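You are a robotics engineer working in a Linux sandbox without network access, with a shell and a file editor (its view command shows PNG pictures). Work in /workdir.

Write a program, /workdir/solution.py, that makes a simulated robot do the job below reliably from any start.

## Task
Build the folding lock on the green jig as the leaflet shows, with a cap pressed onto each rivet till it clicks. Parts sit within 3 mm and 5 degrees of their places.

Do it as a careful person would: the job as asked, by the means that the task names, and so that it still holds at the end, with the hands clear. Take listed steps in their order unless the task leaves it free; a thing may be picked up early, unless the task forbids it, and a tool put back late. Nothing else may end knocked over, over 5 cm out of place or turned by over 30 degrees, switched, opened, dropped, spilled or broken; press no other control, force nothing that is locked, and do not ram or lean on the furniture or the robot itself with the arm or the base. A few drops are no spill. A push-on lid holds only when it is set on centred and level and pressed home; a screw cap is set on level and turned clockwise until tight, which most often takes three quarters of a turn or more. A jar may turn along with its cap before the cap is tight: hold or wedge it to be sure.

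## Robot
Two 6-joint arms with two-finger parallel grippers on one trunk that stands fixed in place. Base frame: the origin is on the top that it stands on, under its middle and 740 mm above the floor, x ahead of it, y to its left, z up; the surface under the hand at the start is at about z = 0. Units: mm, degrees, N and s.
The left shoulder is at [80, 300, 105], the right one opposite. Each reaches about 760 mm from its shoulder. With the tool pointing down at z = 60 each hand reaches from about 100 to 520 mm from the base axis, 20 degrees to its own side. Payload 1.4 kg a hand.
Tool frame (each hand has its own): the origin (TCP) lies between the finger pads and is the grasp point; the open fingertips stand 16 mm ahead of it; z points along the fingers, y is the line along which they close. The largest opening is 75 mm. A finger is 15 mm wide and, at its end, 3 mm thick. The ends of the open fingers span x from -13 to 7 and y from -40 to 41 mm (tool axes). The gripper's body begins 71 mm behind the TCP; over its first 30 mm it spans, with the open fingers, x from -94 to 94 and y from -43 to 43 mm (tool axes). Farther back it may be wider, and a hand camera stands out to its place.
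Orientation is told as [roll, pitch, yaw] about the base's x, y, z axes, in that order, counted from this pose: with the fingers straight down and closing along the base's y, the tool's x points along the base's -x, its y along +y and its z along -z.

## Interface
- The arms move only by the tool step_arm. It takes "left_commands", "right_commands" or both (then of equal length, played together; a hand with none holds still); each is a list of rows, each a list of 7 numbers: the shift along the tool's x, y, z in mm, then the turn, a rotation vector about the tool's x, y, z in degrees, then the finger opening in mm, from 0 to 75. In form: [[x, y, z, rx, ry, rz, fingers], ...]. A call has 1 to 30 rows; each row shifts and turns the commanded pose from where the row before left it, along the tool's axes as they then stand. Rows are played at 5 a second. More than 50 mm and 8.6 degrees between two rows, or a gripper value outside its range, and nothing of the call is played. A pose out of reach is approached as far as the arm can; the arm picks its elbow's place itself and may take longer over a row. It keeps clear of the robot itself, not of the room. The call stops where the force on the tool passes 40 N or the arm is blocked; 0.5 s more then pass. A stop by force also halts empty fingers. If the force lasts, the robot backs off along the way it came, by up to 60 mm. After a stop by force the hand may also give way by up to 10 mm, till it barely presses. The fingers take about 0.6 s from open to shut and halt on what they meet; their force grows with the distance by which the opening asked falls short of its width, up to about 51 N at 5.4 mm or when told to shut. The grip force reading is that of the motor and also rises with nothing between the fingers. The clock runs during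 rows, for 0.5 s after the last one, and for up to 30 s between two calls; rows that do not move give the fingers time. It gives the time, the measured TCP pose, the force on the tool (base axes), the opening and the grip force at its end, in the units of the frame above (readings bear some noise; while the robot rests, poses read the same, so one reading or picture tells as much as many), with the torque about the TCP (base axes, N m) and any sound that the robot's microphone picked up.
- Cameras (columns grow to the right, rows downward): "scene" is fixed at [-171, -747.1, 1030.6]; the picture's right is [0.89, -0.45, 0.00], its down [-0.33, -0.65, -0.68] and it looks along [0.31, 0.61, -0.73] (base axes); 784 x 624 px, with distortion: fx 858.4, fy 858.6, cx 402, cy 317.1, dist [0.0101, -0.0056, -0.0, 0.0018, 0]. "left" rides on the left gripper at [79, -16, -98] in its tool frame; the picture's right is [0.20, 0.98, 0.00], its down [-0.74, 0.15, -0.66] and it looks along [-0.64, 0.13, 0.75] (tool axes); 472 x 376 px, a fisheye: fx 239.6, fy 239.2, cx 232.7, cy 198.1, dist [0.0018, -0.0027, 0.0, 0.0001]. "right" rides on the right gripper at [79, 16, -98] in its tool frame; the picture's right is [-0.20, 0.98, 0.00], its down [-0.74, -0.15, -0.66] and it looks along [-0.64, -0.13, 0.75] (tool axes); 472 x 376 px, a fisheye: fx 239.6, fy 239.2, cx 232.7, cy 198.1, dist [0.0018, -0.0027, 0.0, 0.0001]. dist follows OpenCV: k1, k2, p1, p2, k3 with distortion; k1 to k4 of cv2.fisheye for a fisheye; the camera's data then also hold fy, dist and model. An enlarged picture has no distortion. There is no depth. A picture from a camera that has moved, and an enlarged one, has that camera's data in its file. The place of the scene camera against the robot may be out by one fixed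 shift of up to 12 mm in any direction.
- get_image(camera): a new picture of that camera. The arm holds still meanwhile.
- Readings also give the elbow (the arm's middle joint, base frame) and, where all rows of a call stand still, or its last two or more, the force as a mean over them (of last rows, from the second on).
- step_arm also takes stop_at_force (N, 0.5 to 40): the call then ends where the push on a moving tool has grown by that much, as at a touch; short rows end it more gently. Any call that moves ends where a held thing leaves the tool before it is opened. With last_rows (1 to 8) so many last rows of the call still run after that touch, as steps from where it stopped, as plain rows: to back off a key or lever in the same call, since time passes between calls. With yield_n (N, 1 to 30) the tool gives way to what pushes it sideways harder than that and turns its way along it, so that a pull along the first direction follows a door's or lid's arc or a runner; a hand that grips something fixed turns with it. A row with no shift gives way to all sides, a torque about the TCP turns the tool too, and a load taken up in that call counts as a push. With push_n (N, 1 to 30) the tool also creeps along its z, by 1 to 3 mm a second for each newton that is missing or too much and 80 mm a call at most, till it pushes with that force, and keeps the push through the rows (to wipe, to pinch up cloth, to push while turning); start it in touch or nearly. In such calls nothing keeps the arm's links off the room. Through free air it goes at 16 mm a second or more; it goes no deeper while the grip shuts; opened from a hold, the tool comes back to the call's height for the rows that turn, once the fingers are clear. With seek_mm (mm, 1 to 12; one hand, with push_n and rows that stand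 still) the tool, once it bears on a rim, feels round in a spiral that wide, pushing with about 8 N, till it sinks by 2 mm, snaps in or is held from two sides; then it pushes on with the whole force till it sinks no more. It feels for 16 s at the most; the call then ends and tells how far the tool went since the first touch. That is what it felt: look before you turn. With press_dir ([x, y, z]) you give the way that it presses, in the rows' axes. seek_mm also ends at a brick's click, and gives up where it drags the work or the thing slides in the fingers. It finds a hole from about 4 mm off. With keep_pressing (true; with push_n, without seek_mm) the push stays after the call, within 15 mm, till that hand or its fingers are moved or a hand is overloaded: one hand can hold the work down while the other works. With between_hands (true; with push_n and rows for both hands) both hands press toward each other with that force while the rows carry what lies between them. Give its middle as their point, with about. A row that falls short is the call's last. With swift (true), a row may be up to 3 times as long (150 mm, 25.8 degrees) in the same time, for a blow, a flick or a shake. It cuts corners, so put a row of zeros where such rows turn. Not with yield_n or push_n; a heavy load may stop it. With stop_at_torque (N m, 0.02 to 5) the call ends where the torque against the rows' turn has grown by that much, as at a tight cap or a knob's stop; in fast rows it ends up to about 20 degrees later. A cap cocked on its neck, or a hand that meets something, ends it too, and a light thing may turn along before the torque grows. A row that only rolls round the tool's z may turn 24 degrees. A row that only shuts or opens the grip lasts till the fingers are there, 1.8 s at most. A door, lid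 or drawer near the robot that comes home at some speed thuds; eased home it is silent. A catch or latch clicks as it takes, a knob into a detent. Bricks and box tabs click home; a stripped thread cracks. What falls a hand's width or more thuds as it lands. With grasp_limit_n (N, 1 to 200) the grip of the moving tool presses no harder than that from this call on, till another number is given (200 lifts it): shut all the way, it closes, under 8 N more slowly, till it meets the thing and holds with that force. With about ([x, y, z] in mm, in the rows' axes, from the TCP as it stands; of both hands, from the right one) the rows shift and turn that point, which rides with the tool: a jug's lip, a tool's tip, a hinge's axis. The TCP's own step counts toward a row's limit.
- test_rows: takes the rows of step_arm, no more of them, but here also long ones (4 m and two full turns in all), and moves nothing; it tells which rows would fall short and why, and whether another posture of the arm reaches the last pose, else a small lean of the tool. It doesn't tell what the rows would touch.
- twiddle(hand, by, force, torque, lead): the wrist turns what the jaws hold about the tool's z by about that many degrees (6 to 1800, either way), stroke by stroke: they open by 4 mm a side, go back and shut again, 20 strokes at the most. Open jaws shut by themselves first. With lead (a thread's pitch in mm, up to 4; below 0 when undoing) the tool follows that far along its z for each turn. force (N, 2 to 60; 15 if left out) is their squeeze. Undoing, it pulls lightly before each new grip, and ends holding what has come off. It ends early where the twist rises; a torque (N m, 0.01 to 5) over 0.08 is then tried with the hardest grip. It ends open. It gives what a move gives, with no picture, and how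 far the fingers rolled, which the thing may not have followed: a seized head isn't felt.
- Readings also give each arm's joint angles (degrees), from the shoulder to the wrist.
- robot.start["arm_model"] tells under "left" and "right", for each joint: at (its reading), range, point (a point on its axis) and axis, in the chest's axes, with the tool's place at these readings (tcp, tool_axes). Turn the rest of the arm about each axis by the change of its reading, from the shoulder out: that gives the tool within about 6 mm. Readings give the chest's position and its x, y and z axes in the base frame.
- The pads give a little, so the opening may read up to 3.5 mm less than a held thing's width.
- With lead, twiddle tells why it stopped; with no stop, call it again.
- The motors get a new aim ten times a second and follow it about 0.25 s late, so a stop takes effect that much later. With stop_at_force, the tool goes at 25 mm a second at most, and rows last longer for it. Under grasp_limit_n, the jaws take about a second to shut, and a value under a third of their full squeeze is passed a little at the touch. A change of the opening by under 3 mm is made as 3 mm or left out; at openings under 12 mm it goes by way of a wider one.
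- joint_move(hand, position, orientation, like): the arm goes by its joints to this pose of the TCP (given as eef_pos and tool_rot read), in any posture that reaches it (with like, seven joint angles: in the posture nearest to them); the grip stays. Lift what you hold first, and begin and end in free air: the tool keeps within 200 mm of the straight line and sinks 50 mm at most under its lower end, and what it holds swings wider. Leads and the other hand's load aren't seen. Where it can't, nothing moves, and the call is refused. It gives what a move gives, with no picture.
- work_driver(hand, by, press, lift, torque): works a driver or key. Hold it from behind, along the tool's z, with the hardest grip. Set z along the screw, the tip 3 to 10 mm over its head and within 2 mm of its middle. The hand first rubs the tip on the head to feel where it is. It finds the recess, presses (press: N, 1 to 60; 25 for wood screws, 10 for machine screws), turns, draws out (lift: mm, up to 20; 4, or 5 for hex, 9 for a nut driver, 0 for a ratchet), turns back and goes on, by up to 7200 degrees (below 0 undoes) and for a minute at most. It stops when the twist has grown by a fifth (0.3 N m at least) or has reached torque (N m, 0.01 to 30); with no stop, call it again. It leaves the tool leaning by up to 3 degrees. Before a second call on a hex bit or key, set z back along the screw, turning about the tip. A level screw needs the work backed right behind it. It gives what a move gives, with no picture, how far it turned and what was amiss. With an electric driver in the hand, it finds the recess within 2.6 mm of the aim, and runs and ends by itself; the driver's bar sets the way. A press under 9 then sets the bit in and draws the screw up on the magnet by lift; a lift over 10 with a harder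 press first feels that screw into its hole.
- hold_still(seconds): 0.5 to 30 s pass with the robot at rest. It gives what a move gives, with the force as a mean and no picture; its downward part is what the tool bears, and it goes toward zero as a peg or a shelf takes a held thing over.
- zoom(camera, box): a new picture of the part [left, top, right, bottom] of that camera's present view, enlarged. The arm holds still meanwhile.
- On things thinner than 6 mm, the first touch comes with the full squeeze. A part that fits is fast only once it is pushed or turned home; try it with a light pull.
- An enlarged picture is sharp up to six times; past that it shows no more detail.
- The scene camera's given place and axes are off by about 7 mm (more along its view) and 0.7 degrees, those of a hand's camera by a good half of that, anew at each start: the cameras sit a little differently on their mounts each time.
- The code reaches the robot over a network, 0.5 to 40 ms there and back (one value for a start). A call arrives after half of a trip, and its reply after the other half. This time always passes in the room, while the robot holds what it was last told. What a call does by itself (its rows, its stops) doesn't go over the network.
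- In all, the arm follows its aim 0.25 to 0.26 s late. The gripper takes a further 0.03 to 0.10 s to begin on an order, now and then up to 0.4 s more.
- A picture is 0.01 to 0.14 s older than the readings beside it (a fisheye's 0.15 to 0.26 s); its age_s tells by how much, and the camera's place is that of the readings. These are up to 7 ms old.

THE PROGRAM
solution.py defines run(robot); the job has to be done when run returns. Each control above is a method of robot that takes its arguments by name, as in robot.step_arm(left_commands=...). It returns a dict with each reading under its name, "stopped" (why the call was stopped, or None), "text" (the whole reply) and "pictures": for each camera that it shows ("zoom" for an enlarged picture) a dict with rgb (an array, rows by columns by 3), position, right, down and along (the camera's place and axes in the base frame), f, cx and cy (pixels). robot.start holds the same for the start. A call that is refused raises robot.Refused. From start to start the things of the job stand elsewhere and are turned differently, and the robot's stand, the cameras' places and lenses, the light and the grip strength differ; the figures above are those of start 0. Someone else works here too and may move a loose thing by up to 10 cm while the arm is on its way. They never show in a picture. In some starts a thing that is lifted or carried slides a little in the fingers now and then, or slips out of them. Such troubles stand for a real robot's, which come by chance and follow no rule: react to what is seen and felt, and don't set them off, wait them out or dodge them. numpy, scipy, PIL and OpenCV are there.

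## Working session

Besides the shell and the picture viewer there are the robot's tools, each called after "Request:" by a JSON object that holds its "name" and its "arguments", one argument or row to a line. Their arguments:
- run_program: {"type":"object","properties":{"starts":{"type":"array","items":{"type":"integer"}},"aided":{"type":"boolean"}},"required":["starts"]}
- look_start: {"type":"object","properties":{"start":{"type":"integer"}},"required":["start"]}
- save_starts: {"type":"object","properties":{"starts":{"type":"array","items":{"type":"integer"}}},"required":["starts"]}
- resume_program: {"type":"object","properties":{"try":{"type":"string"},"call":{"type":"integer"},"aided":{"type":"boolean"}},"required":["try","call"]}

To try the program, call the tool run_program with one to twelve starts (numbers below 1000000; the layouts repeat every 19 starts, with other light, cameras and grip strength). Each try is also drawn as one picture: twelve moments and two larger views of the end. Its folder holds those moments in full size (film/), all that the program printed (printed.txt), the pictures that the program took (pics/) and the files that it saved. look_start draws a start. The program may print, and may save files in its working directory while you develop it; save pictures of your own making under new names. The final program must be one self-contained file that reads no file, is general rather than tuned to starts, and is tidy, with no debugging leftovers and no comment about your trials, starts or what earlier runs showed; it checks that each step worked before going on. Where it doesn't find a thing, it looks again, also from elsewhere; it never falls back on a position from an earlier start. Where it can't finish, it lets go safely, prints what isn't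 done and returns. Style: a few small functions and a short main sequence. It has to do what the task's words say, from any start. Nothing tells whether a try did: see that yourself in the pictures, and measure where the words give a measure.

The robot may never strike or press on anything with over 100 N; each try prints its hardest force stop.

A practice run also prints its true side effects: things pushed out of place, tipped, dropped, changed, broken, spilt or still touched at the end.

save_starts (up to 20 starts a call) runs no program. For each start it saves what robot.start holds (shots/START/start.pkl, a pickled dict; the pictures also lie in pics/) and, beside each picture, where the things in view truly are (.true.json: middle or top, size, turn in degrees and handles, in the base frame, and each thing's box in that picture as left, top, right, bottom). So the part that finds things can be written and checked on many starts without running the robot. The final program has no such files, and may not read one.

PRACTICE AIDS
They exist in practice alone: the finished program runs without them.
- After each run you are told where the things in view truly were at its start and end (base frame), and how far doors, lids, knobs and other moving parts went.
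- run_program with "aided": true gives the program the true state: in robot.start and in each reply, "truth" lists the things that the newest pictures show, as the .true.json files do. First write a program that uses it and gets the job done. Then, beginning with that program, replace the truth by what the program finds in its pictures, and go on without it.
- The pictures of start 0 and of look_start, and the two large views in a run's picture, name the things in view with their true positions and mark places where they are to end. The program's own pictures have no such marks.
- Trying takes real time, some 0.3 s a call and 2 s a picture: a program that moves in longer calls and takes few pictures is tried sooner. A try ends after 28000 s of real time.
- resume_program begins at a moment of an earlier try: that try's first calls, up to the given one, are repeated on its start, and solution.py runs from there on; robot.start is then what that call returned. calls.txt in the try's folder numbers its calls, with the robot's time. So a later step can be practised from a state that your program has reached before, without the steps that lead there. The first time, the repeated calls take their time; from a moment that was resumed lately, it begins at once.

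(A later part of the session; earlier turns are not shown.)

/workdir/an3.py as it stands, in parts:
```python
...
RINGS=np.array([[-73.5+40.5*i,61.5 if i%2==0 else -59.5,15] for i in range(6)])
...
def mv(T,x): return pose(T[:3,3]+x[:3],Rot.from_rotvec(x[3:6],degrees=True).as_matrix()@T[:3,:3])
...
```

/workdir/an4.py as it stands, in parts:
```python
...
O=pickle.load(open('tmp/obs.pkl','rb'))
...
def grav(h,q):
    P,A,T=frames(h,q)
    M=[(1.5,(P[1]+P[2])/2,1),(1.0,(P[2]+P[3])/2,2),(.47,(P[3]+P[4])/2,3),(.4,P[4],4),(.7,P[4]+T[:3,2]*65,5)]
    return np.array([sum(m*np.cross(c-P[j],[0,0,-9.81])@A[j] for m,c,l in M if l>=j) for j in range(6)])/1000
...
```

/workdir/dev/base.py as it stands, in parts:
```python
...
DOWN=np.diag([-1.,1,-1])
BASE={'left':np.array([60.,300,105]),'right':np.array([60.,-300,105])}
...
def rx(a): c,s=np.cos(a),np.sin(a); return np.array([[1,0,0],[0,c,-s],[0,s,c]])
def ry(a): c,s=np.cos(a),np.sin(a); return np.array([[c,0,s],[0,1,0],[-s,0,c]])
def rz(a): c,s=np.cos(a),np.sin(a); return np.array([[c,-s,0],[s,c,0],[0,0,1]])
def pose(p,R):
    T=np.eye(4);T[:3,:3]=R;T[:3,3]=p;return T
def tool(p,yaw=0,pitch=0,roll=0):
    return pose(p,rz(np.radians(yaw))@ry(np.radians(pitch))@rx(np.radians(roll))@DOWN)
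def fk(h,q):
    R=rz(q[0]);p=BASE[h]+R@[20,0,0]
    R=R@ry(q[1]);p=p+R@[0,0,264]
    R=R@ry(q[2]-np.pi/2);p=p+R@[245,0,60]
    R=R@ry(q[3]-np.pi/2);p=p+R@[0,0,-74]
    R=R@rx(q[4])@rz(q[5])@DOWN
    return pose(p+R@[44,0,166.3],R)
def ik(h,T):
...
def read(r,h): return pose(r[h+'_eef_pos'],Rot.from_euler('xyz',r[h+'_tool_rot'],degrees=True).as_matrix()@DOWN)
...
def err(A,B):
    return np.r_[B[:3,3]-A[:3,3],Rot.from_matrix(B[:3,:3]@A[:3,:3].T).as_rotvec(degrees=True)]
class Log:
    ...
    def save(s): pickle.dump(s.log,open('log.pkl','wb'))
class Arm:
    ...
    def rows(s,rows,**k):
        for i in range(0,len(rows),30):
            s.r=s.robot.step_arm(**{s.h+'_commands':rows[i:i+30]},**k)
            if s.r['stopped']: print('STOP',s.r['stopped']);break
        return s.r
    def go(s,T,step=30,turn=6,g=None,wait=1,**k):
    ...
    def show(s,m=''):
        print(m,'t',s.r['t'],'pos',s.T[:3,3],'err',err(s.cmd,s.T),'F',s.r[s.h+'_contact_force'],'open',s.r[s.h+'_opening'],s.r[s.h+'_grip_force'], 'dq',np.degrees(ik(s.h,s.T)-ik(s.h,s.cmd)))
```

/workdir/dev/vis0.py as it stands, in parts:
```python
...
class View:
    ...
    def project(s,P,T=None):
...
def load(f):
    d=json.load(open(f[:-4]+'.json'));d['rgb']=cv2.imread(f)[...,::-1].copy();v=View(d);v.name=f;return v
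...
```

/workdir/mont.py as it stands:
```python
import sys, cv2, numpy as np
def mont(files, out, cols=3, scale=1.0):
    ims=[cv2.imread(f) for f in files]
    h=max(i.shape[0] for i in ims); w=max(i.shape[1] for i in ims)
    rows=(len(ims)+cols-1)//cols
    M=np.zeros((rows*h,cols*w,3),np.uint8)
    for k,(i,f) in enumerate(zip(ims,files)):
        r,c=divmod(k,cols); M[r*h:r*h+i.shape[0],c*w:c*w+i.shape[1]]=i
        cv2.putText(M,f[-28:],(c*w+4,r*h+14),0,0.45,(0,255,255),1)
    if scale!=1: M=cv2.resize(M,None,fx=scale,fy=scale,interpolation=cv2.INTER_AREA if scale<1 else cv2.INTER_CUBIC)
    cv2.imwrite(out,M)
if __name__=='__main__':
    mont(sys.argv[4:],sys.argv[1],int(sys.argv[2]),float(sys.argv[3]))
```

```bash
cd /workdir; sed -i 's/RINGS=np.array(.*/RINGS=np.array([[-73.4+40.5*i,61.6 if i%2==0 else -59.82,15] for i in range(6)])/' an3.py; python3 an3.py runs/006_start28 runs/006_start36 >/dev/null; cat > an4b.py <<'E'
from an3 import *
exec(open('an4.py').read().split('for r,obs')[0].split('\n',1)[1])
for r,obs in O.items():
  log=pickle.load(open(r+'/log.pkl','rb'))
  for h in('right','left'):
    ob=[o for o in obs if o['h']==h and len(o['F'])>=3]
    mount=np.mean([np.linalg.inv(o['T'])@o['v'].read for o in ob],0);U,_,V=np.linalg.svd(mount[:3,:3]);mount[:3,:3]=U@V
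    for o in ob:
        o['q']=ik(h,o['v'].read@np.linalg.inv(mount));o['g']=grav(h,o['q'])
        prev=[l[2] for l in log[:o['i']] if l[0]=='step_arm'][-2];o['d']=np.tanh(np.degrees(o['q']-ik(h,read(prev,h))))
    def cam(x,o,e=0):
        T=fk(h,o['q']+np.radians(x[:6]+x[6:12]*o['g']+x[21:27]*o['d']+x[27:33]*np.tanh(o['g']/.1)+x[36:42]*(o['q']-qm)+e))@mv(mount,x[12:18])
        return pose(BASE[h],np.eye(3))@mv(np.eye(4),np.r_[0,0,x[33:36],0])@pose(-BASE[h],np.eye(3))@T
    qm=np.mean([o['q'] for o in ob],0)
    for name,on in(('base',[]),('dir',range(21,27)),('gsign',range(27,33)),('tilt',range(33,36)),('gain',range(36,42)),('all',range(21,42))):
      sig=np.r_[[3]*6,[.5]*6,[4]*3,[.5]*3,[.5]*3,[1e-4]*21];sig[list(on)]=1
      def res(x,prior=True):
        R=[]
        for o in ob:
            W=RINGS@o['J'][:3,:3].T+o['J'][:3,3];c=W.mean(0);W=(W-c)@rz(np.radians(x[20])).T+c+[x[18],x[19],0]
            T=cam(x,o);R.append(np.concatenate([o['v'].project(W[j],T)-u for j,u in o['F']]))
        return np.r_[np.concatenate(R),x/sig*.2] if prior else R
      o=least_squares(lambda y:res(y*sig),np.zeros(42),max_nfev=8);x=o.x*sig
      print(r[-2:],h,name,'rms %.3f'%np.sqrt(np.mean(np.concatenate(res(x,False))**2)),x[list(on)] if name!='all' else '')
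    print('  off',x[:6],'sag',x[6:12],'mount',x[12:18],'jig',x[18:21],'\n  dir',x[21:27],'gs',x[27:33],'tilt',x[33:36],'gain',x[36:])
E
python3 an4b.py
```

```text
28 right base rms 0.392 []
28 right dir rms 0.258 [-0.09  0.01  0.   -0.   -0.02  0.03]
28 right gsign rms 0.387 [ 0.   -0.16  0.2  -0.12  0.11  0.  ]
28 right tilt rms 0.380 [-3.1  -1.4   1.41]
28 right gain rms 0.368 [ 0.31  0.97  0.56  1.73 -0.25 -0.01]
28 right all rms 0.178 
  off [ 1.43 -2.37  0.83 -2.65 -1.55 -0.48] sag [ 0.   -0.01  0.13  0.35  0.02 -0.  ] mount [ 3.24 -0.16 -5.33  0.25 -0.66  0.03] jig [0.72 0.66 0.81] 
  dir [-0.13 -0.01  0.   -0.01 -0.05 -0.01] gs [-0.   -0.26  0.09 -0.02  0.33  0.  ] tilt [-0.75 -0.65  0.83] gain [1.24 1.26 0.07 0.17 0.22 0.01]
28 left base rms 0.580 []
28 left dir rms 0.412 [-0.12  0.01  0.   -0.03  0.   -0.02]
28 left gsign rms 0.532 [ 0.    0.   -0.3   0.15  0.32  0.  ]
28 left tilt rms 0.542 [-1.29 -0.29 -1.26]
28 left gain rms 0.548 [-0.28 -0.38  0.69  1.51  0.25 -0.02]
28 left all rms 0.254 
  off [ 0.51  2.02 -2.94  0.93  0.45 -0.61] sag [-0.   -0.08  0.52  0.07 -0.09  0.  ] mount [ 6.09 -3.99  0.12  0.01 -0.17  0.12] jig [-0.32  0.15  0.65] 
  dir [-0.12 -0.04 -0.05 -0.02  0.01 -0.03] gs [ 0.    0.22 -0.33  0.13  0.25 -0.  ] tilt [ 0.17  0.01 -1.17] gain [-0.16  0.93  0.44  0.13 -0.31 -0.04]
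36 right base rms 0.497 []
36 right dir rms 0.455 [-0.05 -0.    0.01 -0.01 -0.   -0.01]
36 right gsign rms 0.494 [ 0.    0.02 -0.1   0.05 -0.01 -0.  ]
36 right tilt rms 0.447 [-0.51 -1.35  0.25]
36 right gain rms 0.435 [ 0.45 -0.21  0.93  1.2  -0.11 -0.02]
36 right all rms 0.319 
  off [ 0.42 -0.55 -0.61 -1.01 -0.35  4.66] sag [ 0.    0.11  0.16  0.58 -0.03  0.  ] mount [-0.87 -3.7  -3.33  0.2  -0.16 -0.01] jig [-0.24 -0.47  0.58] 
  dir [-0.07 -0.   -0.   -0.01  0.    0.06] gs [-0.   -0.06 -0.07  0.08  0.    0.  ] tilt [ 0.71 -0.33 -0.62] gain [ 0.53  0.38  0.86  0.79 -0.41 -0.05]
36 left base rms 0.529 []
36 left dir rms 0.397 [-0.13 -0.06 -0.    0.02 -0.05  0.02]
36 left gsign rms 0.507 [-0.   -0.03 -0.19  0.16  0.19 -0.  ]
36 left tilt rms 0.477 [-5.15 -0.19 -0.82]
36 left gain rms 0.476 [-0.13  0.57  0.82  1.97 -0.07 -0.01]
36 left all rms 0.256 
  off [ 0.58  1.02 -2.82  0.91  0.36  0.74] sag [-0.   -0.07  0.54  0.43  0.04  0.  ] mount [ 5.4   1.83 -4.5  -0.34  0.09 -0.11] jig [ 0.21 -0.42  0.83] 
  dir [-0.14 -0.04  0.01 -0.02 -0.06  0.02] gs [ 0.    0.11 -0.31  0.09  0.01 -0.  ] tilt [-1.51  0.2  -0.6 ] gain [ 0.15  1.49  0.78  1.46 -0.25 -0.09]
```

```bash
cd /workdir; cat > dev/e3.py <<'E'
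def run(robot):
    robot=Log(robot)
    A=Arm(robot,'right');rng=np.random.default_rng(0)
    def sh(d): return pose(d,np.eye(3))
    A.go(tool((320,-100,110),40),g=0)
    for k in range(5):
        T=tool(np.array([305,0,60])+rng.uniform(-15,15,3),40+rng.uniform(-20,20))
        A.go(T,wait=0);out=[err(T,A.T)[:3]]
        for i in range(5):
            A.go(sh(-out[-1]*(1 if k<3 else .6))@A.cmd,wait=0);out.append(err(T,A.T)[:3])
        print('settle',*out)
    for k in range(3):
        T=tool(np.array([305,0,60])+rng.uniform(-15,15,3),40+rng.uniform(-20,20))
        A.go(T,wait=0);out=[err(T,A.T)[:3]]
        for i in range(4):
            A.go(T,wait=0);out.append(err(T,A.T)[:3])
        print('wait',*out)
    for st in(2,5,20):
        A.go(tool((305,0,70),40),wait=0);A.show('top');A.go(tool((305,0,50),40),step=st,wait=0);A.show('desc %d'%st)
    r=A.rows([[0,0,2,0,0,0,0]]*20,stop_at_force=4);print(r['text']);A.show('touch');c=A.T
    A.cmd=A.T
    A.rows([[0,0,0,0,0,0,0]]);A.show('zero')
    A.go(sh([0,0,20])@A.cmd);A.show('up20')
    A.go(sh([0,0,-18])@A.cmd);A.show('down18')
    for i in range(10):
        A.go(sh([0,0,-3])@A.cmd,wait=0);A.show('press')
        if A.r['stopped']: break
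    A.go(sh([0,0,20])@c);A.show('up')
    A.go(sh([0,0,1])@c);A.show('near')
    for n in(5,15,25):
        r=A.rows([[0,0,0,0,0,0,0]]*10,push_n=n);A.show('push %d'%n)
    print(r['text'])
    A.rows([[0,0,0,0,0,0,0]]);A.show('zero')
    A.rows([[0,0,-20,0,0,0,0]]);A.show('up20')
    A.rows([[0,0,-20,0,0,0,0]]);A.show('up20')
    robot.save()
E
cat dev/base.py dev/e3.py > solution.py
```

```text
(no output)
```

Request:
{"name": "run_program", "arguments": {
  "starts": [36],
  "aided": true
}}

```text
start 36: the program ran to its end; ended at 68 s after 74 calls; force stops 0; side effects: link jig is still touched; picture: runs/007_start36/film.png
truly, at the start (base frame, mm): green link jig middle [305.0, 65.0, 19.0], turned -90.0 degrees; steel rivet middle [265.0, -215.0, 22.0], turned -136.0 degrees; steel rivet middle [221.0, -293.0, 22.0], turned 44.0 degrees; steel rivet middle [147.0, -353.0, 7.0], turned 97.0 degrees; steel rivet middle [424.0, -173.0, 22.0], turned -116.0 degrees; steel rivet middle [219.0, -218.0, 22.0], turned -4.0 degrees; steel rivet middle [271.0, -300.0, 22.0], turned 93.0 degrees; black link middle [205.0, 385.0, 21.0], turned -90.0 degrees; black link middle [253.0, 385.0, 21.0], turned -90.0 degrees; black link middle [301.0, 385.0, 21.0], turned -90.0 degrees; black link middle [349.0, 385.0, 21.0], turned -90.0 degrees; black link middle [397.0, 385.0, 21.0], turned -90.0 degrees; black link middle [445.0, 385.0, 21.0], turned -90.0 degrees; orange lock head middle [433.0, -261.0, 24.0], turned -89.0 degrees; orange rivet cap middle [330.0, -151.0, 6.0], turned 172.0 degrees; orange rivet cap middle [234.0, -172.0, 15.0], turned 160.0 degrees
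truly, at the end (base frame, mm): green link jig middle [305.0, 65.0, 19.0], turned -90.0 degrees; steel rivet middle [265.0, -215.0, 22.0], turned -136.0 degrees; steel rivet middle [221.0, -293.0, 22.0], turned 44.0 degrees; steel rivet middle [147.0, -353.0, 7.0], turned 97.0 degrees; steel rivet middle [424.0, -173.0, 22.0], turned -116.0 degrees; steel rivet middle [219.0, -218.0, 22.0], turned -4.0 degrees; steel rivet middle [271.0, -300.0, 22.0], turned 93.0 degrees; black link middle [205.0, 385.0, 21.0], turned -90.0 degrees; black link middle [253.0, 385.0, 21.0], turned -90.0 degrees; black link middle [301.0, 385.0, 21.0], turned -90.0 degrees; black link middle [349.0, 385.0, 21.0], turned -90.0 degrees; black link middle [397.0, 385.0, 21.0], turned -90.0 degrees; black link middle [445.0, 385.0, 21.0], turned -90.0 degrees; orange lock head middle [433.0, -261.0, 24.0], turned -89.0 degrees; orange rivet cap middle [330.0, -151.0, 6.0], turned 172.0 degrees; orange rivet cap middle [234.0, -172.0, 15.0], turned 160.0 degrees
.6   1.7  33.6] err [ 0.8   0.9   3.5   0.21 -0.09  0.  ] F [-0.1, 0.0, 0.1] open 0.0 35.6 dq [-0.03 -0.07 -0.72  0.58  0.06  0.03]
press t 55.8 pos [304.9   1.4  32.5] err [ 1.1   0.6   5.4   0.27 -0.17  0.  ] F [-0.6, 0.2, 2.2] open 0.0 36.1 dq [-0.08 -0.27 -0.85  0.81  0.05  0.08]
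press t 56.5 pos [304.7   1.5  32.5] err [ 0.9   0.7   8.4   0.33 -0.24  0.  ] F [2.5, 2.9, 3.9] open 0.0 36.2 dq [-0.04 -0.53 -1.14  1.25  0.03  0.04]
up t 57.7 pos [303.7   0.2  66.3] err [-0.1  -0.6  -5.8  -0.46  0.4   0.1 ] F [-0.4, -0.3, -1.3] open 0.0 35.8 dq [-0.03  0.59  0.47 -0.45  0.    0.13]
near t 58.6 pos [305.2   1.   51.5] err [ 1.4  0.2 -1.6  0.   0.   0. ] F [0.1, 0.3, 0.7] open 0.0 36.2 dq [-0.13  0.31 -0.13 -0.17  0.    0.13]
push 5 t 61.1 pos [305.4   1.9  32.5] err [  1.6    1.1  -20.6    0.46  -0.4    0.  ] F [1.7, 1.4, 3.6] open 0.0 35.7 dq [-0.07  0.47  3.85 -4.93 -0.    0.07]
push 15 t 63.6 pos [305.5   1.8  31.5] err [  1.7    1.   -21.6    1.13  -0.88   0.  ] F [1.7, 4.3, 13.2] open 0.0 36.2 dq [-0.11 -0.34  5.29 -6.37  0.06  0.11]
push 25 t 66.1 pos [305.1   2.   30.1] err [  1.3    1.2  -23.     1.92  -1.52   0.01] F [-0.9, 1.0, 22.5] open 0.0 36.0 dq [-0.06 -1.35  7.11 -8.21  0.08  0.07]
t: 66.1
left_eef_pos: [397.4, 296.4, 113.4]
left_tool_rot: [-0.3, 1.2, -0.1]
left_contact_force: [-0.3, -0.7, -0.3]
left_mean force: [-0.13, -0.05, -0.05]
left_moment: [0.02, 0.04, 0.0]
left_opening: 75.0
left_grip_force: 0.1
left_joint angles: [0.5, 25.7, 0.0, 75.8, 79.7, 89.7, 0.4]
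left_elbow: [193.9, 298.9, 343.1]
right_eef_pos: [305.1, 2.0, 30.1]
right_tool_rot: [0.5, -2.6, 39.9]
right_contact_force: [-0.9, 1.0, 22.5]
right_mean force: [1.08, 2.1, 21.12]
right_moment: [-0.2, 0.01, -0.01]
right_opening: 0.0
right_grip_force: 36.0
right_joint angles: [49.8, 35.6, 0.0, 79.1, 62.8, 90.0, 9.9]
right_elbow: [172.0, -167.0, 320.1]
right joints allow a turn about the tool's z of: [110.0, -130.0]
chest position: [0.1, -0.1, 105.1]
chest axes: [[1.0, 0.0, 0.0002], [0.0, 1.0, 0.0], [-0.0002, 0.0, 1.0]]
zero t 66.8 pos [305.1   1.9  30.1] err [  1.3    1.1  -23.     1.92  -1.52  -0.09] F [0.9, 1.1, 23.3] open 0.0 36.1 dq [-0.08 -1.37  7.14 -8.22  0.08 -0.01]
up20 t 67.6 pos [305.3   1.5  31. ] err [  1.5    0.7  -22.1    1.92  -1.52   0.01] F [-4.7, -4.3, 12.2] open 0.0 36.3 dq [-0.12 -1.45  7.06 -8.06  0.08  0.13]
up20 t 68.3 pos [304.7   1.8  32.2] err [  0.9    1.   -20.9    1.53  -1.2    0.11] F [-0.4, -0.3, 4.5] open 0.0 36.2 dq [-0.02 -1.02  6.15 -7.07  0.07  0.13]
```

```bash
cd /workdir; cat $(ls -d runs/* | tail -1)/printed.txt | grep -v '^left\|chest' | cut -c1-200
```

```text
settle [1.49 1.21 0.37] [ 0.39  0.71 -1.03] [-2.21 -1.59 -2.13] [-0.11 -0.39  1.67] [0.29 0.41 1.87] [ 0.49 -0.59 -0.23]
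settle [ 0.1  -0.88 -0.3 ] [0.   0.42 1.3 ] [0.4  0.82 1.  ] [-0.2  -0.28 -2.6 ] [-0.7  -0.98 -1.  ] [0.1  0.52 2.1 ]
settle [-0.61 -0.65 -1.28] [-0.61  0.25  0.92] [0.59 0.65 1.32] [0.59 0.95 0.82] [ 0.19  0.15 -1.08] [-0.41 -0.85 -1.48]
settle [-1.12  1.19 -1.49] [ 0.08 -0.21 -1.09] [-0.02 -0.51 -0.89] [-0.12 -0.51 -0.39] [-0.22 -0.51  0.11] [-0.12 -0.51  0.11]
settle [ 0.7  -0.14  1.71] [0.7  0.16 1.01] [0.8  0.06 0.91] [-1.2  -0.64 -1.69] [ 0.   -0.04  0.01] [ 0.1  -0.04  0.01]
wait [ 1.35 -0.93 -1.22] [ 0.45 -0.63 -1.12] [ 0.45 -0.63 -1.12] [ 0.45 -0.63 -1.12] [ 0.45 -0.63 -1.12]
wait [ 0.34 -0.71  0.38] [ 1.04 -1.01  0.98] [ 1.04 -1.01  0.98] [ 1.04 -0.91  0.98] [ 1.04 -0.91  0.98]
wait [ 0.83 -0.11  2.05] [ 0.83 -0.11  2.15] [ 0.83 -0.11  2.15] [ 0.83 -0.11  2.15] [ 0.83 -0.11  2.15]
top t 39.2 pos [306.3  -1.1  67.9] err [ 1.3  -1.1  -2.1  -0.13  0.15 -0.3 ] F [6.5, 7.4, 1.8] open 0.0 35.9 dq [-0.27  0.23  0.14 -0.17  0.03 -0.03]
desc 2 t 42.0 pos [304.5  -1.5  49.1] err [-0.5  -1.5  -0.9  -0.06  0.08 -0.2 ] F [2.3, 1.3, 0.4] open 0.0 36.4 dq [-0.11 -0.25  0.63 -0.28  0.02 -0.09]
top t 42.8 pos [304.8  -1.   66.5] err [-0.2  -1.   -3.5  -0.13  0.15 -0.2 ] F [-4.7, -5.8, -2.3] open 0.0 36.1 dq [-0.1   0.01  0.82 -0.63  0.03 -0.1 ]
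desc 5 t 44.3 pos [305.5   0.6  51.5] err [ 0.5   0.6   1.5   0.33 -0.24 -0.1 ] F [-4.5, -5.1, -1.5] open 0.0 36.4 dq [-0.02 -0.29  0.06 -0.18  0.03 -0.08]
top t 45.0 pos [303.5  -0.1  67.2] err [-1.5  -0.1  -2.8  -0.13  0.15  0.  ] F [-1.0, 0.3, -1.1] open 0.0 35.7 dq [ 0.13 -0.04  0.73 -0.5   0.03 -0.13]
desc 20 t 45.9 pos [305.2   1.   52.2] err [ 0.2   1.    2.2   0.33 -0.24 -0.2 ] F [-1.1, 0.3, 1.5] open 0.0 36.5 dq [ 0.03 -0.28 -0.11 -0.02  0.03 -0.23]
STOP stopped in row 2 (right hand): the force on the tool changed by as much as was asked; the commanded pose now lies on the row's line, as far along as the tool got
t: 46.9
right_eef_pos: [303.8, 0.8, 52.1]
right_tool_rot: [0.0, -0.2, 39.9]
right_contact_force: [-0.5, -0.9, -1.0]
right_moment: [-0.01, 0.02, 0.0]
right_opening: 0.0
right_grip_force: 36.0
right_joint angles: [49.8, 36.9, 0.0, 72.1, 70.8, 90.0, 9.9]
right_elbow: [174.9, -163.0, 315.9]
right joints allow a turn about the tool's z of: [110.0, -130.0]
stopped in row 2 (right hand): the force on the tool changed by as much as was asked; the commanded pose now lies on the row's line, as far along as the tool got
touch t 46.9 pos [303.8   0.8  52.1] err [-1.2   0.8   2.1   0.13 -0.15 -0.1 ] F [-0.5, -0.9, -1.0] open 0.0 36.0 dq [ 0.19 -0.31 -0.01  0.12 -0.03 -0.29]
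zero t 47.6 pos [303.8   0.8  52.1] err [0. 0. 0. 0. 0. 0.] F [-0.5, -1.5, -1.1] open 0.0 36.2 dq [0. 0. 0. 0. 0. 0.]
up20 t 48.5 pos [304.1   1.   69.5] err [ 0.3   0.2  -2.6  -0.06  0.08  0.1 ] F [-0.4, 0.2, -0.6] open 0.0 36.1 dq [-0.01  0.22  0.25 -0.37  0.02  0.11]
down18 t 49.4 pos [304.7   1.5  55.6] err [ 0.9   0.7   1.5   0.21 -0.09  0.  ] F [1.2, 1.3, 0.8] open 0.0 36.0 dq [-0.06  0.02 -0.41  0.17  0.06  0.06]
press t 50.1 pos [304.5   1.1  52.8] err [ 0.7   0.3   1.7   0.14 -0.01  0.  ] F [0.7, 1.1, 0.5] open 0.0 35.6 dq [-0.08  0.01 -0.42  0.29  0.08  0.08]
press t 50.8 pos [304.8   1.5  51.2] err [ 1.    0.7   3.1   0.21 -0.09  0.  ] F [-0.2, 0.5, 1.2] open 0.0 35.7 dq [-0.07 -0.01 -0.72  0.52  0.06  0.07]
press t 51.5 pos [304.6   0.6  47.8] err [ 0.8  -0.2   2.7   0.21 -0.09  0.  ] F [0.2, 0.5, -0.1] open 0.0 35.8 dq [-0.12 -0.22 -0.3   0.3   0.06  0.12]
press t 52.3 pos [304.6   0.9  45.1] err [ 0.8   0.1   3.    0.21 -0.09  0.  ] F [-0.9, -1.7, 1.3] open 0.0 35.6 dq [-0.1  -0.17 -0.44  0.4   0.06  0.1 ]
press t 53.0 pos [304.8   1.3  42.3] err [ 1.    0.5   3.2   0.27 -0.17  0.  ] F [1.2, -0.2, 1.8] open 0.0 35.7 dq [-0.08 -0.19 -0.48  0.35  0.05  0.08]
press t 53.7 pos [305.    0.8  39.9] err [ 1.2   0.    3.8   0.33 -0.24 -0.1 ] F [1.1, 1.9, 2.2] open 0.0 35.8 dq [-0.14 -0.38 -0.31  0.28  0.03  0.04]
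press t 54.4 pos [304.4   0.8  35.9] err [ 0.6   0.    2.8   0.14 -0.01  0.  ] F [-0.9, -2.6, -0.7] open 0.0 36.3 dq [-0.09 -0.14 -0.44  0.46  0.08  0.09]
press t 55.1 pos [304.6   1.7  33.6] err [ 0.8   0.9   3.5   0.21 -0.09  0.  ] F [-0.1, 0.0, 0.1] open 0.0 35.6 dq [-0.03 -0.07 -0.72  0.58  0.06  0.03]
press t 55.8 pos [304.9   1.4  32.5] err [ 1.1   0.6   5.4   0.27 -0.17  0.  ] F [-0.6, 0.2, 2.2] open 0.0 36.1 dq [-0.08 -0.27 -0.85  0.81  0.05  0.08]
press t 56.5 pos [304.7   1.5  32.5] err [ 0.9   0.7   8.4   0.33 -0.24  0.  ] F [2.5, 2.9, 3.9] open 0.0 36.2 dq [-0.04 -0.53 -1.14  1.25  0.03  0.04]
up t 57.7 pos [303.7   0.2  66.3] err [-0.1  -0.6  -5.8  -0.46  0.4   0.1 ] F [-0.4, -0.3, -1.3] open 0.0 35.8 dq [-0.03  0.59  0.47 -0.45  0.    0.13]
near t 58.6 pos [305.2   1.   51.5] err [ 1.4  0.2 -1.6  0.   0.   0. ] F [0.1, 0.3, 0.7] open 0.0 36.2 dq [-0.13  0.31 -0.13 -0.17  0.    0.13]
push 5 t 61.1 pos [305.4   1.9  32.5] err [  1.6    1.1  -20.6    0.46  -0.4    0.  ] F [1.7, 1.4, 3.6] open 0.0 35.7 dq [-0.07  0.47  3.85 -4.93 -0.    0.07]
push 15 t 63.6 pos [305.5   1.8  31.5] err [  1.7    1.   -21.6    1.13  -0.88   0.  ] F [1.7, 4.3, 13.2] open 0.0 36.2 dq [-0.11 -0.34  5.29 -6.37  0.06  0.11]
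push 25 t 66.1 pos [305.1   2.   30.1] err [  1.3    1.2  -23.     1.92  -1.52   0.01] F [-0.9, 1.0, 22.5] open 0.0 36.0 dq [-0.06 -1.35  7.11 -8.21  0.08  0.07]
t: 66.1
right_eef_pos: [305.1, 2.0, 30.1]
right_tool_rot: [0.5, -2.6, 39.9]
right_contact_force: [-0.9, 1.0, 22.5]
right_mean force: [1.08, 2.1, 21.12]
right_moment: [-0.2, 0.01, -0.01]
right_opening: 0.0
right_grip_force: 36.0
right_joint angles: [49.8, 35.6, 0.0, 79.1, 62.8, 90.0, 9.9]
right_elbow: [172.0, -167.0, 320.1]
right joints allow a turn about the tool's z of: [110.0, -130.0]
zero t 66.8 pos [305.1   1.9  30.1] err [  1.3    1.1  -23.     1.92  -1.52  -0.09] F [0.9, 1.1, 23.3] open 0.0 36.1 dq [-0.08 -1.37  7.14 -8.22  0.08 -0.01]
up20 t 67.6 pos [305.3   1.5  31. ] err [  1.5    0.7  -22.1    1.92  -1.52   0.01] F [-4.7, -4.3, 12.2] open 0.0 36.3 dq [-0.12 -1.45  7.06 -8.06  0.08  0.13]
up20 t 68.3 pos [304.7   1.8  32.2] err [  0.9    1.   -20.9    1.53  -1.2    0.11] F [-0.4, -0.3, 4.5] open 0.0 36.2 dq [-0.02 -1.02  6.15 -7.07  0.07  0.13]
```

```bash
cd /workdir; cat > dev/e4lib.py <<'E'
def frames(h,q):
    R=rz(q[0]);p0=BASE[h];p1=p0+R@[20,0,0];ay=R[:,1]
    R=R@ry(q[1]);p2=p1+R@[0,0,264]
    R=R@ry(q[2]-np.pi/2);p3=p2+R@[245,0,60]
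    R=R@ry(q[3]-np.pi/2);p4=p3+R@[0,0,-74];ax=R[:,0]
    R=R@rx(q[4]);az=R[:,2];R=R@rz(q[5])@DOWN
    return [p0,p1,p2,p3,p4,p4],[np.array([0,0,1.]),ay,ay,ay,ax,az],pose(p4+R@[44,0,166.3],R)
def grav(h,q):
    P,A,T=frames(h,q)
    M=[(1.5,(P[1]+P[2])/2,1),(1.0,(P[2]+P[3])/2,2),(.47,(P[3]+P[4])/2,3),(.4,P[4],4),(.7,P[4]+T[:3,2]*65,5)]
    return np.array([sum(m*np.cross(c-P[j],[0,0,-9.81])@A[j] for m,c,l in M if l>=j) for j in range(6)])/1000
def mv(T,x): return pose(T[:3,3]+x[:3],Rot.from_rotvec(x[3:6],degrees=True).as_matrix()@T[:3,:3])
def sh(d): return pose(d,np.eye(3))
class CArm(Arm):
    def __init__(s,robot,h,x):
        super().__init__(robot,h);s.x=np.array(x,float);p=robot.start['pictures'][h];s.p=p
        s.mount=mv(np.linalg.inv(s.T)@pose(p['position'],np.array([p['right'],p['down'],p['along']]).T),s.x[12:18])
    def d(s,q): return np.radians(s.x[:6]+s.x[6:12]*grav(s.h,q))
    @property
    def true(s): q=ik(s.h,s.T);return fk(s.h,q+s.d(q))
    def to(s,T,settle=0,**k):
        q=ik(s.h,T);s.go(fk(s.h,q-s.d(q-s.d(q))),**k)
        for i in range(settle):
            e=err(T,s.true)[:3]
            if np.abs(e[:2]).max()<.35 and abs(e[2])<.7: break
            s.go(sh(-.6*e)@s.cmd,wait=0)
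        print('to',T[:3,3],err(T,s.true),s.r[s.h+'_opening'],s.r[s.h+'_contact_force'],s.r.get('sound'))
    def snap(s,P,w,tag):
        C=s.true@s.mount;c=(np.array(P)-C[:3,3])@C[:3,:3];r=np.hypot(*c[:2]);u=c[:2]/r*np.arctan2(r,c[2])*s.p['f']+[s.p['cx'],s.p['cy']]
        w=w/np.linalg.norm(c)*s.p['f'];u=np.clip(u,w,[471-w,375-w])
        s.robot.tag=(tag,C,s.true,s.r[s.h+'_opening']);s.robot.zoom(camera=s.h,box=[int(x) for x in(*(u-w),*(u+w))]);s.robot.tag=None
X36={'right':[0.38,0.26,-1,-1.09,-.5,4.97,0,.02,.2,.42,.43,0,-1.07,-3.36,-4.69,.24,-.18,.06],'left':[0.78,0.42,-2.64,1.17,0.42,0.51,0,0.02,0.44,0.36,1.29,0,5.85,1.12,-3.52,-0.46,-0.09,-0.12]}
E
cat > dev/e4.py <<'E'
def run(robot):
    robot=Log(robot)
    A=CArm(robot,'right',X36['right']);B=CArm(robot,'left',X36['left'])
    J=pose([305,65,0],rz(-np.pi/2));ring=[(J@[-73.4+40.5*i,61.6 if i%2==0 else -59.82,12,1])[:3] for i in range(7)]
    up=np.array([0,0,1.])
    def txt(a): 
        for l in a.r['text'].split('\n'):
            if 'sound' in l or 'heard' in l or 'click' in l: print('   ',l)
    try:
        for src,dst,yaw in(((265,-215,9),ring[5],50),((221,-293,9),ring[4],40)):
            src=np.array(src,float)
            A.to(tool(src+80*up,20),g=25);A.to(tool(src+50*up,20),wait=2);A.snap(src+12*up,22,'rivet')
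            A.to(tool(src+24*up,20),settle=4);A.snap(src+12*up,22,'around');A.go(A.cmd,g=0,wait=3);A.snap(src+12*up,22,'grip')
            A.to(tool(src+80*up,20));A.to(tool(dst+80*up,yaw));A.to(tool(dst+46*up,yaw),settle=4);A.snap(dst+16*up,30,'hover')
            A.to(tool(dst+29*up,yaw),settle=4);A.snap(dst+6*up,22,'near')
            A.to(tool(dst+16*up,yaw),step=3);A.snap(dst+6*up,22,'down');txt(A)
            A.go(A.cmd@sh([0,0,-5]));A.go(A.cmd,g=25,wait=3);A.to(tool(dst+60*up,yaw));A.snap(dst+6*up,22,'left')
        A.to(tool(ring[6]+60*up,30));A.snap(ring[6]+10*up,25,'post')
        A.to(tool((380,-250,110),10),g=60);h=np.array([433,-250,9.])
        A.to(tool(h+80*up,90),wait=2);A.snap(h+[0,-10,15],70,'head');A.to(tool(h+80*up,0),wait=2);A.snap(h+[0,-10,15],70,'head')
        A.to(tool((250,-330,110),0));A.to(tool((170,-380,60),-90),wait=2);A.snap((147,-353,7),22,'lying');A.to(tool((250,-330,110),0))
        l=np.array([301,385,17.])
        B.to(tool(l+90*up,-40),g=38);B.to(tool(l+60*up,-90),wait=2);B.snap(l,80,'link');B.snap(l+[0,64,4],22,'hole');B.snap(l+[0,-64,4],22,'hole')
        B.to(tool(l+16*up,-90),settle=4);B.go(B.cmd,g=0,wait=3);B.snap(l,80,'lgrip');B.to(tool(l+90*up,-90))
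        g=(J@[-164,62,12,1])[:3];B.to(tool(g+[-50,50,80],-60),wait=2);B.snap(g,45,'guide')
        m=(ring[4]+ring[5])/2+3*up;yaw=np.degrees(np.arctan2(*(ring[4]-ring[5])[1::-1]))
        B.to(tool(m+80*up,yaw));B.to(tool(m+45*up,yaw),settle=4);B.snap(m+15*up,90,'lhover')
        B.to(tool(m+8*up,yaw),step=3);B.snap(m,90,'ldown');B.snap(ring[5]+10*up,22,'ldown');txt(B)
        B.go(B.cmd@sh([0,0,-5]));B.go(B.cmd,g=38,wait=3);B.to(tool(m+80*up,yaw));B.snap(m,90,'lleft');B.to(tool((330,250,120),-20))
        src=np.array([234,-172,9.]);dst=ring[5]+17*up
        A.to(tool(src+80*up,40),g=34);A.to(tool(src+45*up,40),wait=2);A.snap(src+6*up,22,'cap')
        A.to(tool(src+19*up,40),settle=4);A.go(A.cmd,g=0,wait=3);A.snap(src+6*up,22,'cgrip')
        A.to(tool(src+80*up,40));A.to(tool(dst+80*up,50));A.to(tool(dst+40*up,50),settle=4);A.snap(dst+12*up,30,'chover')
        A.to(tool(dst+16*up,50),step=3);A.snap(dst+6*up,22,'cdown');txt(A)
        for d in(10,10,10,10,10):
            A.go(A.cmd@sh([0,0,d]),step=3);print(A.true[:3,3],A.r['right_contact_force']);txt(A)
        A.snap(dst+6*up,22,'cpress');print(list(A.r))
        A.to(tool(dst+14*up,50));A.go(A.cmd,g=34,wait=3);A.to(tool(dst+50*up,50));A.snap(dst+6*up,22,'cleft')
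    finally: robot.save()
E
cat dev/base.py dev/e4lib.py dev/e4.py > solution.py
```

```text
(no output)
```

Request:
{"name": "run_program", "arguments": {
  "starts": [36],
  "aided": true
}}

```text
start 36: the program crashed; ended at 34 s after 40 calls; force stops 0; side effects: none; picture: runs/008_start36/film.png
truly, at the start (base frame, mm): green link jig middle [305.0, 65.0, 19.0], turned -90.0 degrees; steel rivet middle [265.0, -215.0, 22.0], turned -136.0 degrees; steel rivet middle [221.0, -293.0, 22.0], turned 44.0 degrees; steel rivet middle [147.0, -353.0, 7.0], turned 97.0 degrees; steel rivet middle [424.0, -173.0, 22.0], turned -116.0 degrees; steel rivet middle [219.0, -218.0, 22.0], turned -4.0 degrees; steel rivet middle [271.0, -300.0, 22.0], turned 93.0 degrees; black link middle [205.0, 385.0, 21.0], turned -90.0 degrees; black link middle [253.0, 385.0, 21.0], turned -90.0 degrees; black link middle [301.0, 385.0, 21.0], turned -90.0 degrees; black link middle [349.0, 385.0, 21.0], turned -90.0 degrees; black link middle [397.0, 385.0, 21.0], turned -90.0 degrees; black link middle [445.0, 385.0, 21.0], turned -90.0 degrees; orange lock head middle [433.0, -261.0, 24.0], turned -89.0 degrees; orange rivet cap middle [330.0, -151.0, 6.0], turned 172.0 degrees; orange rivet cap middle [234.0, -172.0, 15.0], turned 160.0 degrees
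truly, at the end (base frame, mm): green link jig middle [305.0, 65.0, 19.0], turned -90.0 degrees; steel rivet middle [245.0, -63.0, 27.0], turned -106.0 degrees; steel rivet middle [221.0, -293.0, 22.0], turned 44.0 degrees; steel rivet middle [147.0, -353.0, 7.0], turned 97.0 degrees; steel rivet middle [424.0, -173.0, 22.0], turned -116.0 degrees; steel rivet middle [219.0, -218.0, 22.0], turned -4.0 degrees; steel rivet middle [271.0, -300.0, 22.0], turned 93.0 degrees; black link middle [205.0, 385.0, 21.0], turned -90.0 degrees; black link middle [253.0, 385.0, 21.0], turned -90.0 degrees; black link middle [301.0, 385.0, 21.0], turned -90.0 degrees; black link middle [349.0, 385.0, 21.0], turned -90.0 degrees; black link middle [397.0, 385.0, 21.0], turned -90.0 degrees; black link middle [445.0, 385.0, 21.0], turned -90.0 degrees; orange lock head middle [433.0, -261.0, 24.0], turned -89.0 degrees; orange rivet cap middle [330.0, -151.0, 6.0], turned 172.0 degrees; orange rivet cap middle [234.0, -172.0, 15.0], turned 160.0 degrees
to [ 265. -215.   89.] [ 3.46 -0.7  -0.24 -0.07  0.2  -0.05] 25.2 [5.5, 1.7, 1.9] None
to [ 265. -215.   59.] [ 2.97  0.49  0.97  0.05 -0.2  -0.25] 25.2 [-0.1, -1.0, 0.5] None
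to [ 265. -215.   33.] [ 0.25 -0.61 -0.61  0.11 -0.02 -0.15] 25.2 [-5.5, -1.4, -0.4] None
to [ 265. -215.   89.] [-1.45  0.42 -2.21 -0.08  0.29 -0.05] 8.5 [-1.6, -1.7, -2.1] None
to [245.18 -64.1   92.  ] [ 1.36  0.86 -0.26  0.28 -0.03 -0.15] 8.5 [1.8, 2.9, 0.9] None
to [245.18 -64.1   58.  ] [ 0.09 -0.33  0.02  0.23  0.03  0.05] 8.5 [1.5, 1.3, -0.9] None
to [245.18 -64.1   41.  ] [-0.14 -0.16  0.08  0.31 -0.05 -0.05] 8.5 [-1.2, -0.8, -0.4] None
to [245.18 -64.1   28.  ] [ 0.06 -0.66  9.8   0.24 -0.13 -0.05] 8.5 [1.9, 1.6, 6.4] None
to [245.18 -64.1   72.  ] [-2.38 -0.46 -1.24 -0.47  0.31  0.05] 24.5 [0.3, 0.1, -0.1] None
to [ 221. -293.   89.] [ 2.45 -1.68  0.3  -0.28 -0.15 -0.05] 24.5 [0.8, 0.5, 0.2] None
to [ 221. -293.   59.] [ 1.72 -2.6   1.49 -0.29 -0.17  0.15] 24.5 [0.8, -0.1, 0.8] None
to [ 221. -293.   33.] [ 0.64 -2.31 15.62 -0.24  0.03  0.05] 24.5 [1.6, 0.5, -0.2] None
to [ 221. -293.   89.] [-0.22 -7.48 51.91 -0.51  0.21  0.15] 0.0 [2.5, -1.2, 1.6] None
to [366.6 -23.6  92. ] [ -55.77 -204.12   80.28    0.35   -0.34  -12.75] 0.0 [-0.8, -0.9, -1.2] None
Traceback (most recent call last):
  File "solution.py", line 116, in run
    A.to(tool(src+80*up,20));A.to(tool(dst+80*up,yaw));A.to(tool(dst+46*up,yaw),settle=4);A.snap(dst+16*up,30,'hover')
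                                                       ~~~~^^^^^^^^^^^^^^^^^^^^^^^^^^^^^^
  File "solution.py", line 96, in to
    s.go(sh(-.6*e)@s.cmd,wait=0)
    ~~~~^^^^^^^^^^^^^^^^^^^^^^^^
  File "solution.py", line 60, in go
    assert margin(b)>0,(margin(b),b)
           ^^^^^^^^^^^
AssertionError: (-1, None)
```

```bash
cd /workdir; cat > showlog.py <<'E'
import pickle,sys,numpy as np
log=pickle.load(open(sys.argv[1]+'/log.pkl','rb'));a,b=int(sys.argv[2]),int(sys.argv[3])
for i,(n,k,r,tag) in list(enumerate(log))[a:b]:
    if n in('zoom','get_image'): print(i,n,k,tag if isinstance(tag,str) else tag and tag[0]);continue
    h=[x for x in k if x.endswith('commands')];h=h[0][:-9] if h else 'right'
    extra=[l for l in r['text'].split('\n') if not l.startswith(('left_','right_','t:','chest','right joints allow','left joints allow'))]
    print(i,n,h,len(k.get(h+'_commands',[])),{a:b for a,b in k.items() if not a.endswith('commands')},r['t'],r[h+'_eef_pos'],r[h+'_tool_rot'],'F',r[h+'_contact_force'],'g',r[h+'_opening'],extra or '')
E
python3 showlog.py runs/008_start36 8 42 | cut -c1-420; cd runs/008_start36/pics;  python3 ../../../mont.py ../../../tmp/m1.png 4 1 $(ls *zoom*.png | sed -n 1,8p)
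```

```text
8 step_arm right 1 {} 7.1 [260.0, -213.6, 34.4] [0.5, 0.8, 14.5] F [-5.5, -1.4, -0.4] g 25.2 
9 zoom {'camera': 'right', 'box': [201, 133, 277, 210]} around
10 step_arm right 4 {} 8.6 [259.7, -213.5, 34.6] [0.5, 0.8, 14.5] F [-0.5, 0.2, 0.1] g 8.5 
11 zoom {'camera': 'right', 'box': [200, 134, 276, 210]} grip
12 step_arm right 3 {} 9.7 [258.3, -212.6, 89.0] [0.4, 1.1, 14.6] F [-1.6, -1.7, -2.1] g 8.5 
13 step_arm right 7 {} 11.6 [241.4, -64.4, 94.7] [0.6, 0.5, 44.5] F [1.8, 2.9, 0.9] g 8.5 
14 step_arm right 3 {} 12.8 [242.1, -65.6, 61.6] [0.6, 0.4, 44.6] F [1.3, 2.0, 1.3] g 8.5 
15 step_arm right 1 {} 13.5 [240.9, -65.9, 61.1] [0.6, 0.6, 44.7] F [0.1, 0.6, 0.1] g 8.5 
16 step_arm right 1 {} 14.2 [240.2, -65.5, 60.9] [0.6, 0.6, 44.7] F [1.5, 1.3, -0.9] g 8.5 
17 zoom {'camera': 'right', 'box': [191, 108, 284, 202]} hover
18 step_arm right 2 {} 15.1 [240.5, -65.9, 45.5] [0.6, 0.4, 44.6] F [0.0, 0.5, 1.5] g 8.5 
19 step_arm right 1 {} 15.8 [240.0, -65.3, 43.9] [0.6, 0.5, 44.6] F [-1.2, -0.8, -0.4] g 8.5 
20 zoom {'camera': 'right', 'box': [202, 125, 273, 196]} near
21 step_arm right 6 {} 17.6 [240.2, -65.8, 40.6] [0.5, 0.5, 44.6] F [1.9, 1.6, 6.4] g 8.5 
22 zoom {'camera': 'right', 'box': [202, 128, 275, 200]} down
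23 step_arm right 2 {} 18.5 [240.1, -65.9, 40.8] [0.5, 0.5, 44.6] F [-0.8, -1.8, 2.0] g 8.5 
24 step_arm right 4 {} 20.0 [239.0, -66.1, 38.2] [0.3, 1.0, 44.7] F [-0.7, -0.2, 0.5] g 24.5 
25 step_arm right 3 {} 21.1 [237.7, -65.7, 73.7] [0.3, 1.3, 44.7] F [0.3, 0.1, -0.1] g 24.5 
26 zoom {'camera': 'right', 'box': [205, 112, 266, 172]} left
27 step_arm right 11 {} 23.9 [217.8, -291.1, 90.9] [0.3, 0.6, 14.6] F [0.8, 0.5, 0.2] g 24.5 
28 step_arm right 4 {} 25.2 [217.1, -292.0, 62.0] [0.3, 0.6, 14.8] F [0.8, -0.1, 0.8] g 24.5 
29 zoom {'camera': 'right', 'box': [209, 113, 274, 179]} rivet
30 step_arm right 2 {} 25.9 [216.8, -291.4, 50.6] [0.3, 0.7, 14.7] F [0.1, 0.1, 0.4] g 24.5 ["right hand out of reach, approached as far as the arm can: row 1 (row 1: the arm would meet the robot's body; short by 15.0 mm and 0.0 degrees)"]
31 step_arm right 1 {} 26.6 [216.0, -291.7, 50.1] [0.4, 0.8, 14.7] F [0.3, 0.0, -0.2] g 24.5 ["right hand out of reach, approached as far as the arm can: row 1 (row 1: the arm would meet the robot's body; short by 10.0 mm and 0.0 degrees)"]
32 step_arm right 1 {} 27.4 [216.0, -291.7, 50.1] [0.4, 0.8, 14.7] F [0.8, -1.1, 1.3] g 24.5 ["right hand out of reach, approached as far as the arm can: row 1 (row 1: the arm would meet the robot's body; short by 10.0 mm and 0.0 degrees)"]
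33 step_arm right 1 {} 28.1 [216.0, -291.7, 50.1] [0.4, 0.8, 14.7] F [0.9, -0.2, 0.0] g 24.5 ["right hand out of reach, approached as far as the arm can: row 1 (row 1: the arm would meet the robot's body; short by 10.0 mm and 0.0 degrees)"]
34 step_arm right 1 {} 28.8 [216.0, -291.7, 50.1] [0.4, 0.8, 14.7] F [1.6, 0.5, -0.2] g 24.5 ["right hand out of reach, approached as far as the arm can: row 1 (row 1: the arm would meet the robot's body; short by 9.0 mm and 0.0 degrees)"]
35 zoom {'camera': 'right', 'box': [206, 122, 276, 191]} around
36 step_arm right 4 {} 30.3 [217.7, -292.6, 51.9] [0.2, 0.4, 14.8] F [0.6, -0.3, 2.1] g 0.0 
37 zoom {'camera': 'right', 'box': [209, 118, 278, 187]} grip
38 step_arm right 5 {} 31.8 [214.8, -296.8, 142.5] [0.2, 1.0, 14.8] F [2.5, -1.2, 1.6] g 0.0 
39 step_arm right 13 {} 33.4 [304.5, -226.0, 174.7] [0.7, 0.2, 21.9] F [-0.8, -0.9, -1.2] g 0.0 ['right hand out of reach, approached as far as the arm can: row 5 (row 5: joint 4 at its end (1 is at the shoulder); short by 17.0 mm and 1.0 degrees)']
40 step_arm right 3 {} 34.5 [305.1, -224.7, 140.8] [0.8, 0.6, 21.9] F [2.0, -0.1, 0.4] g 0.0 
```

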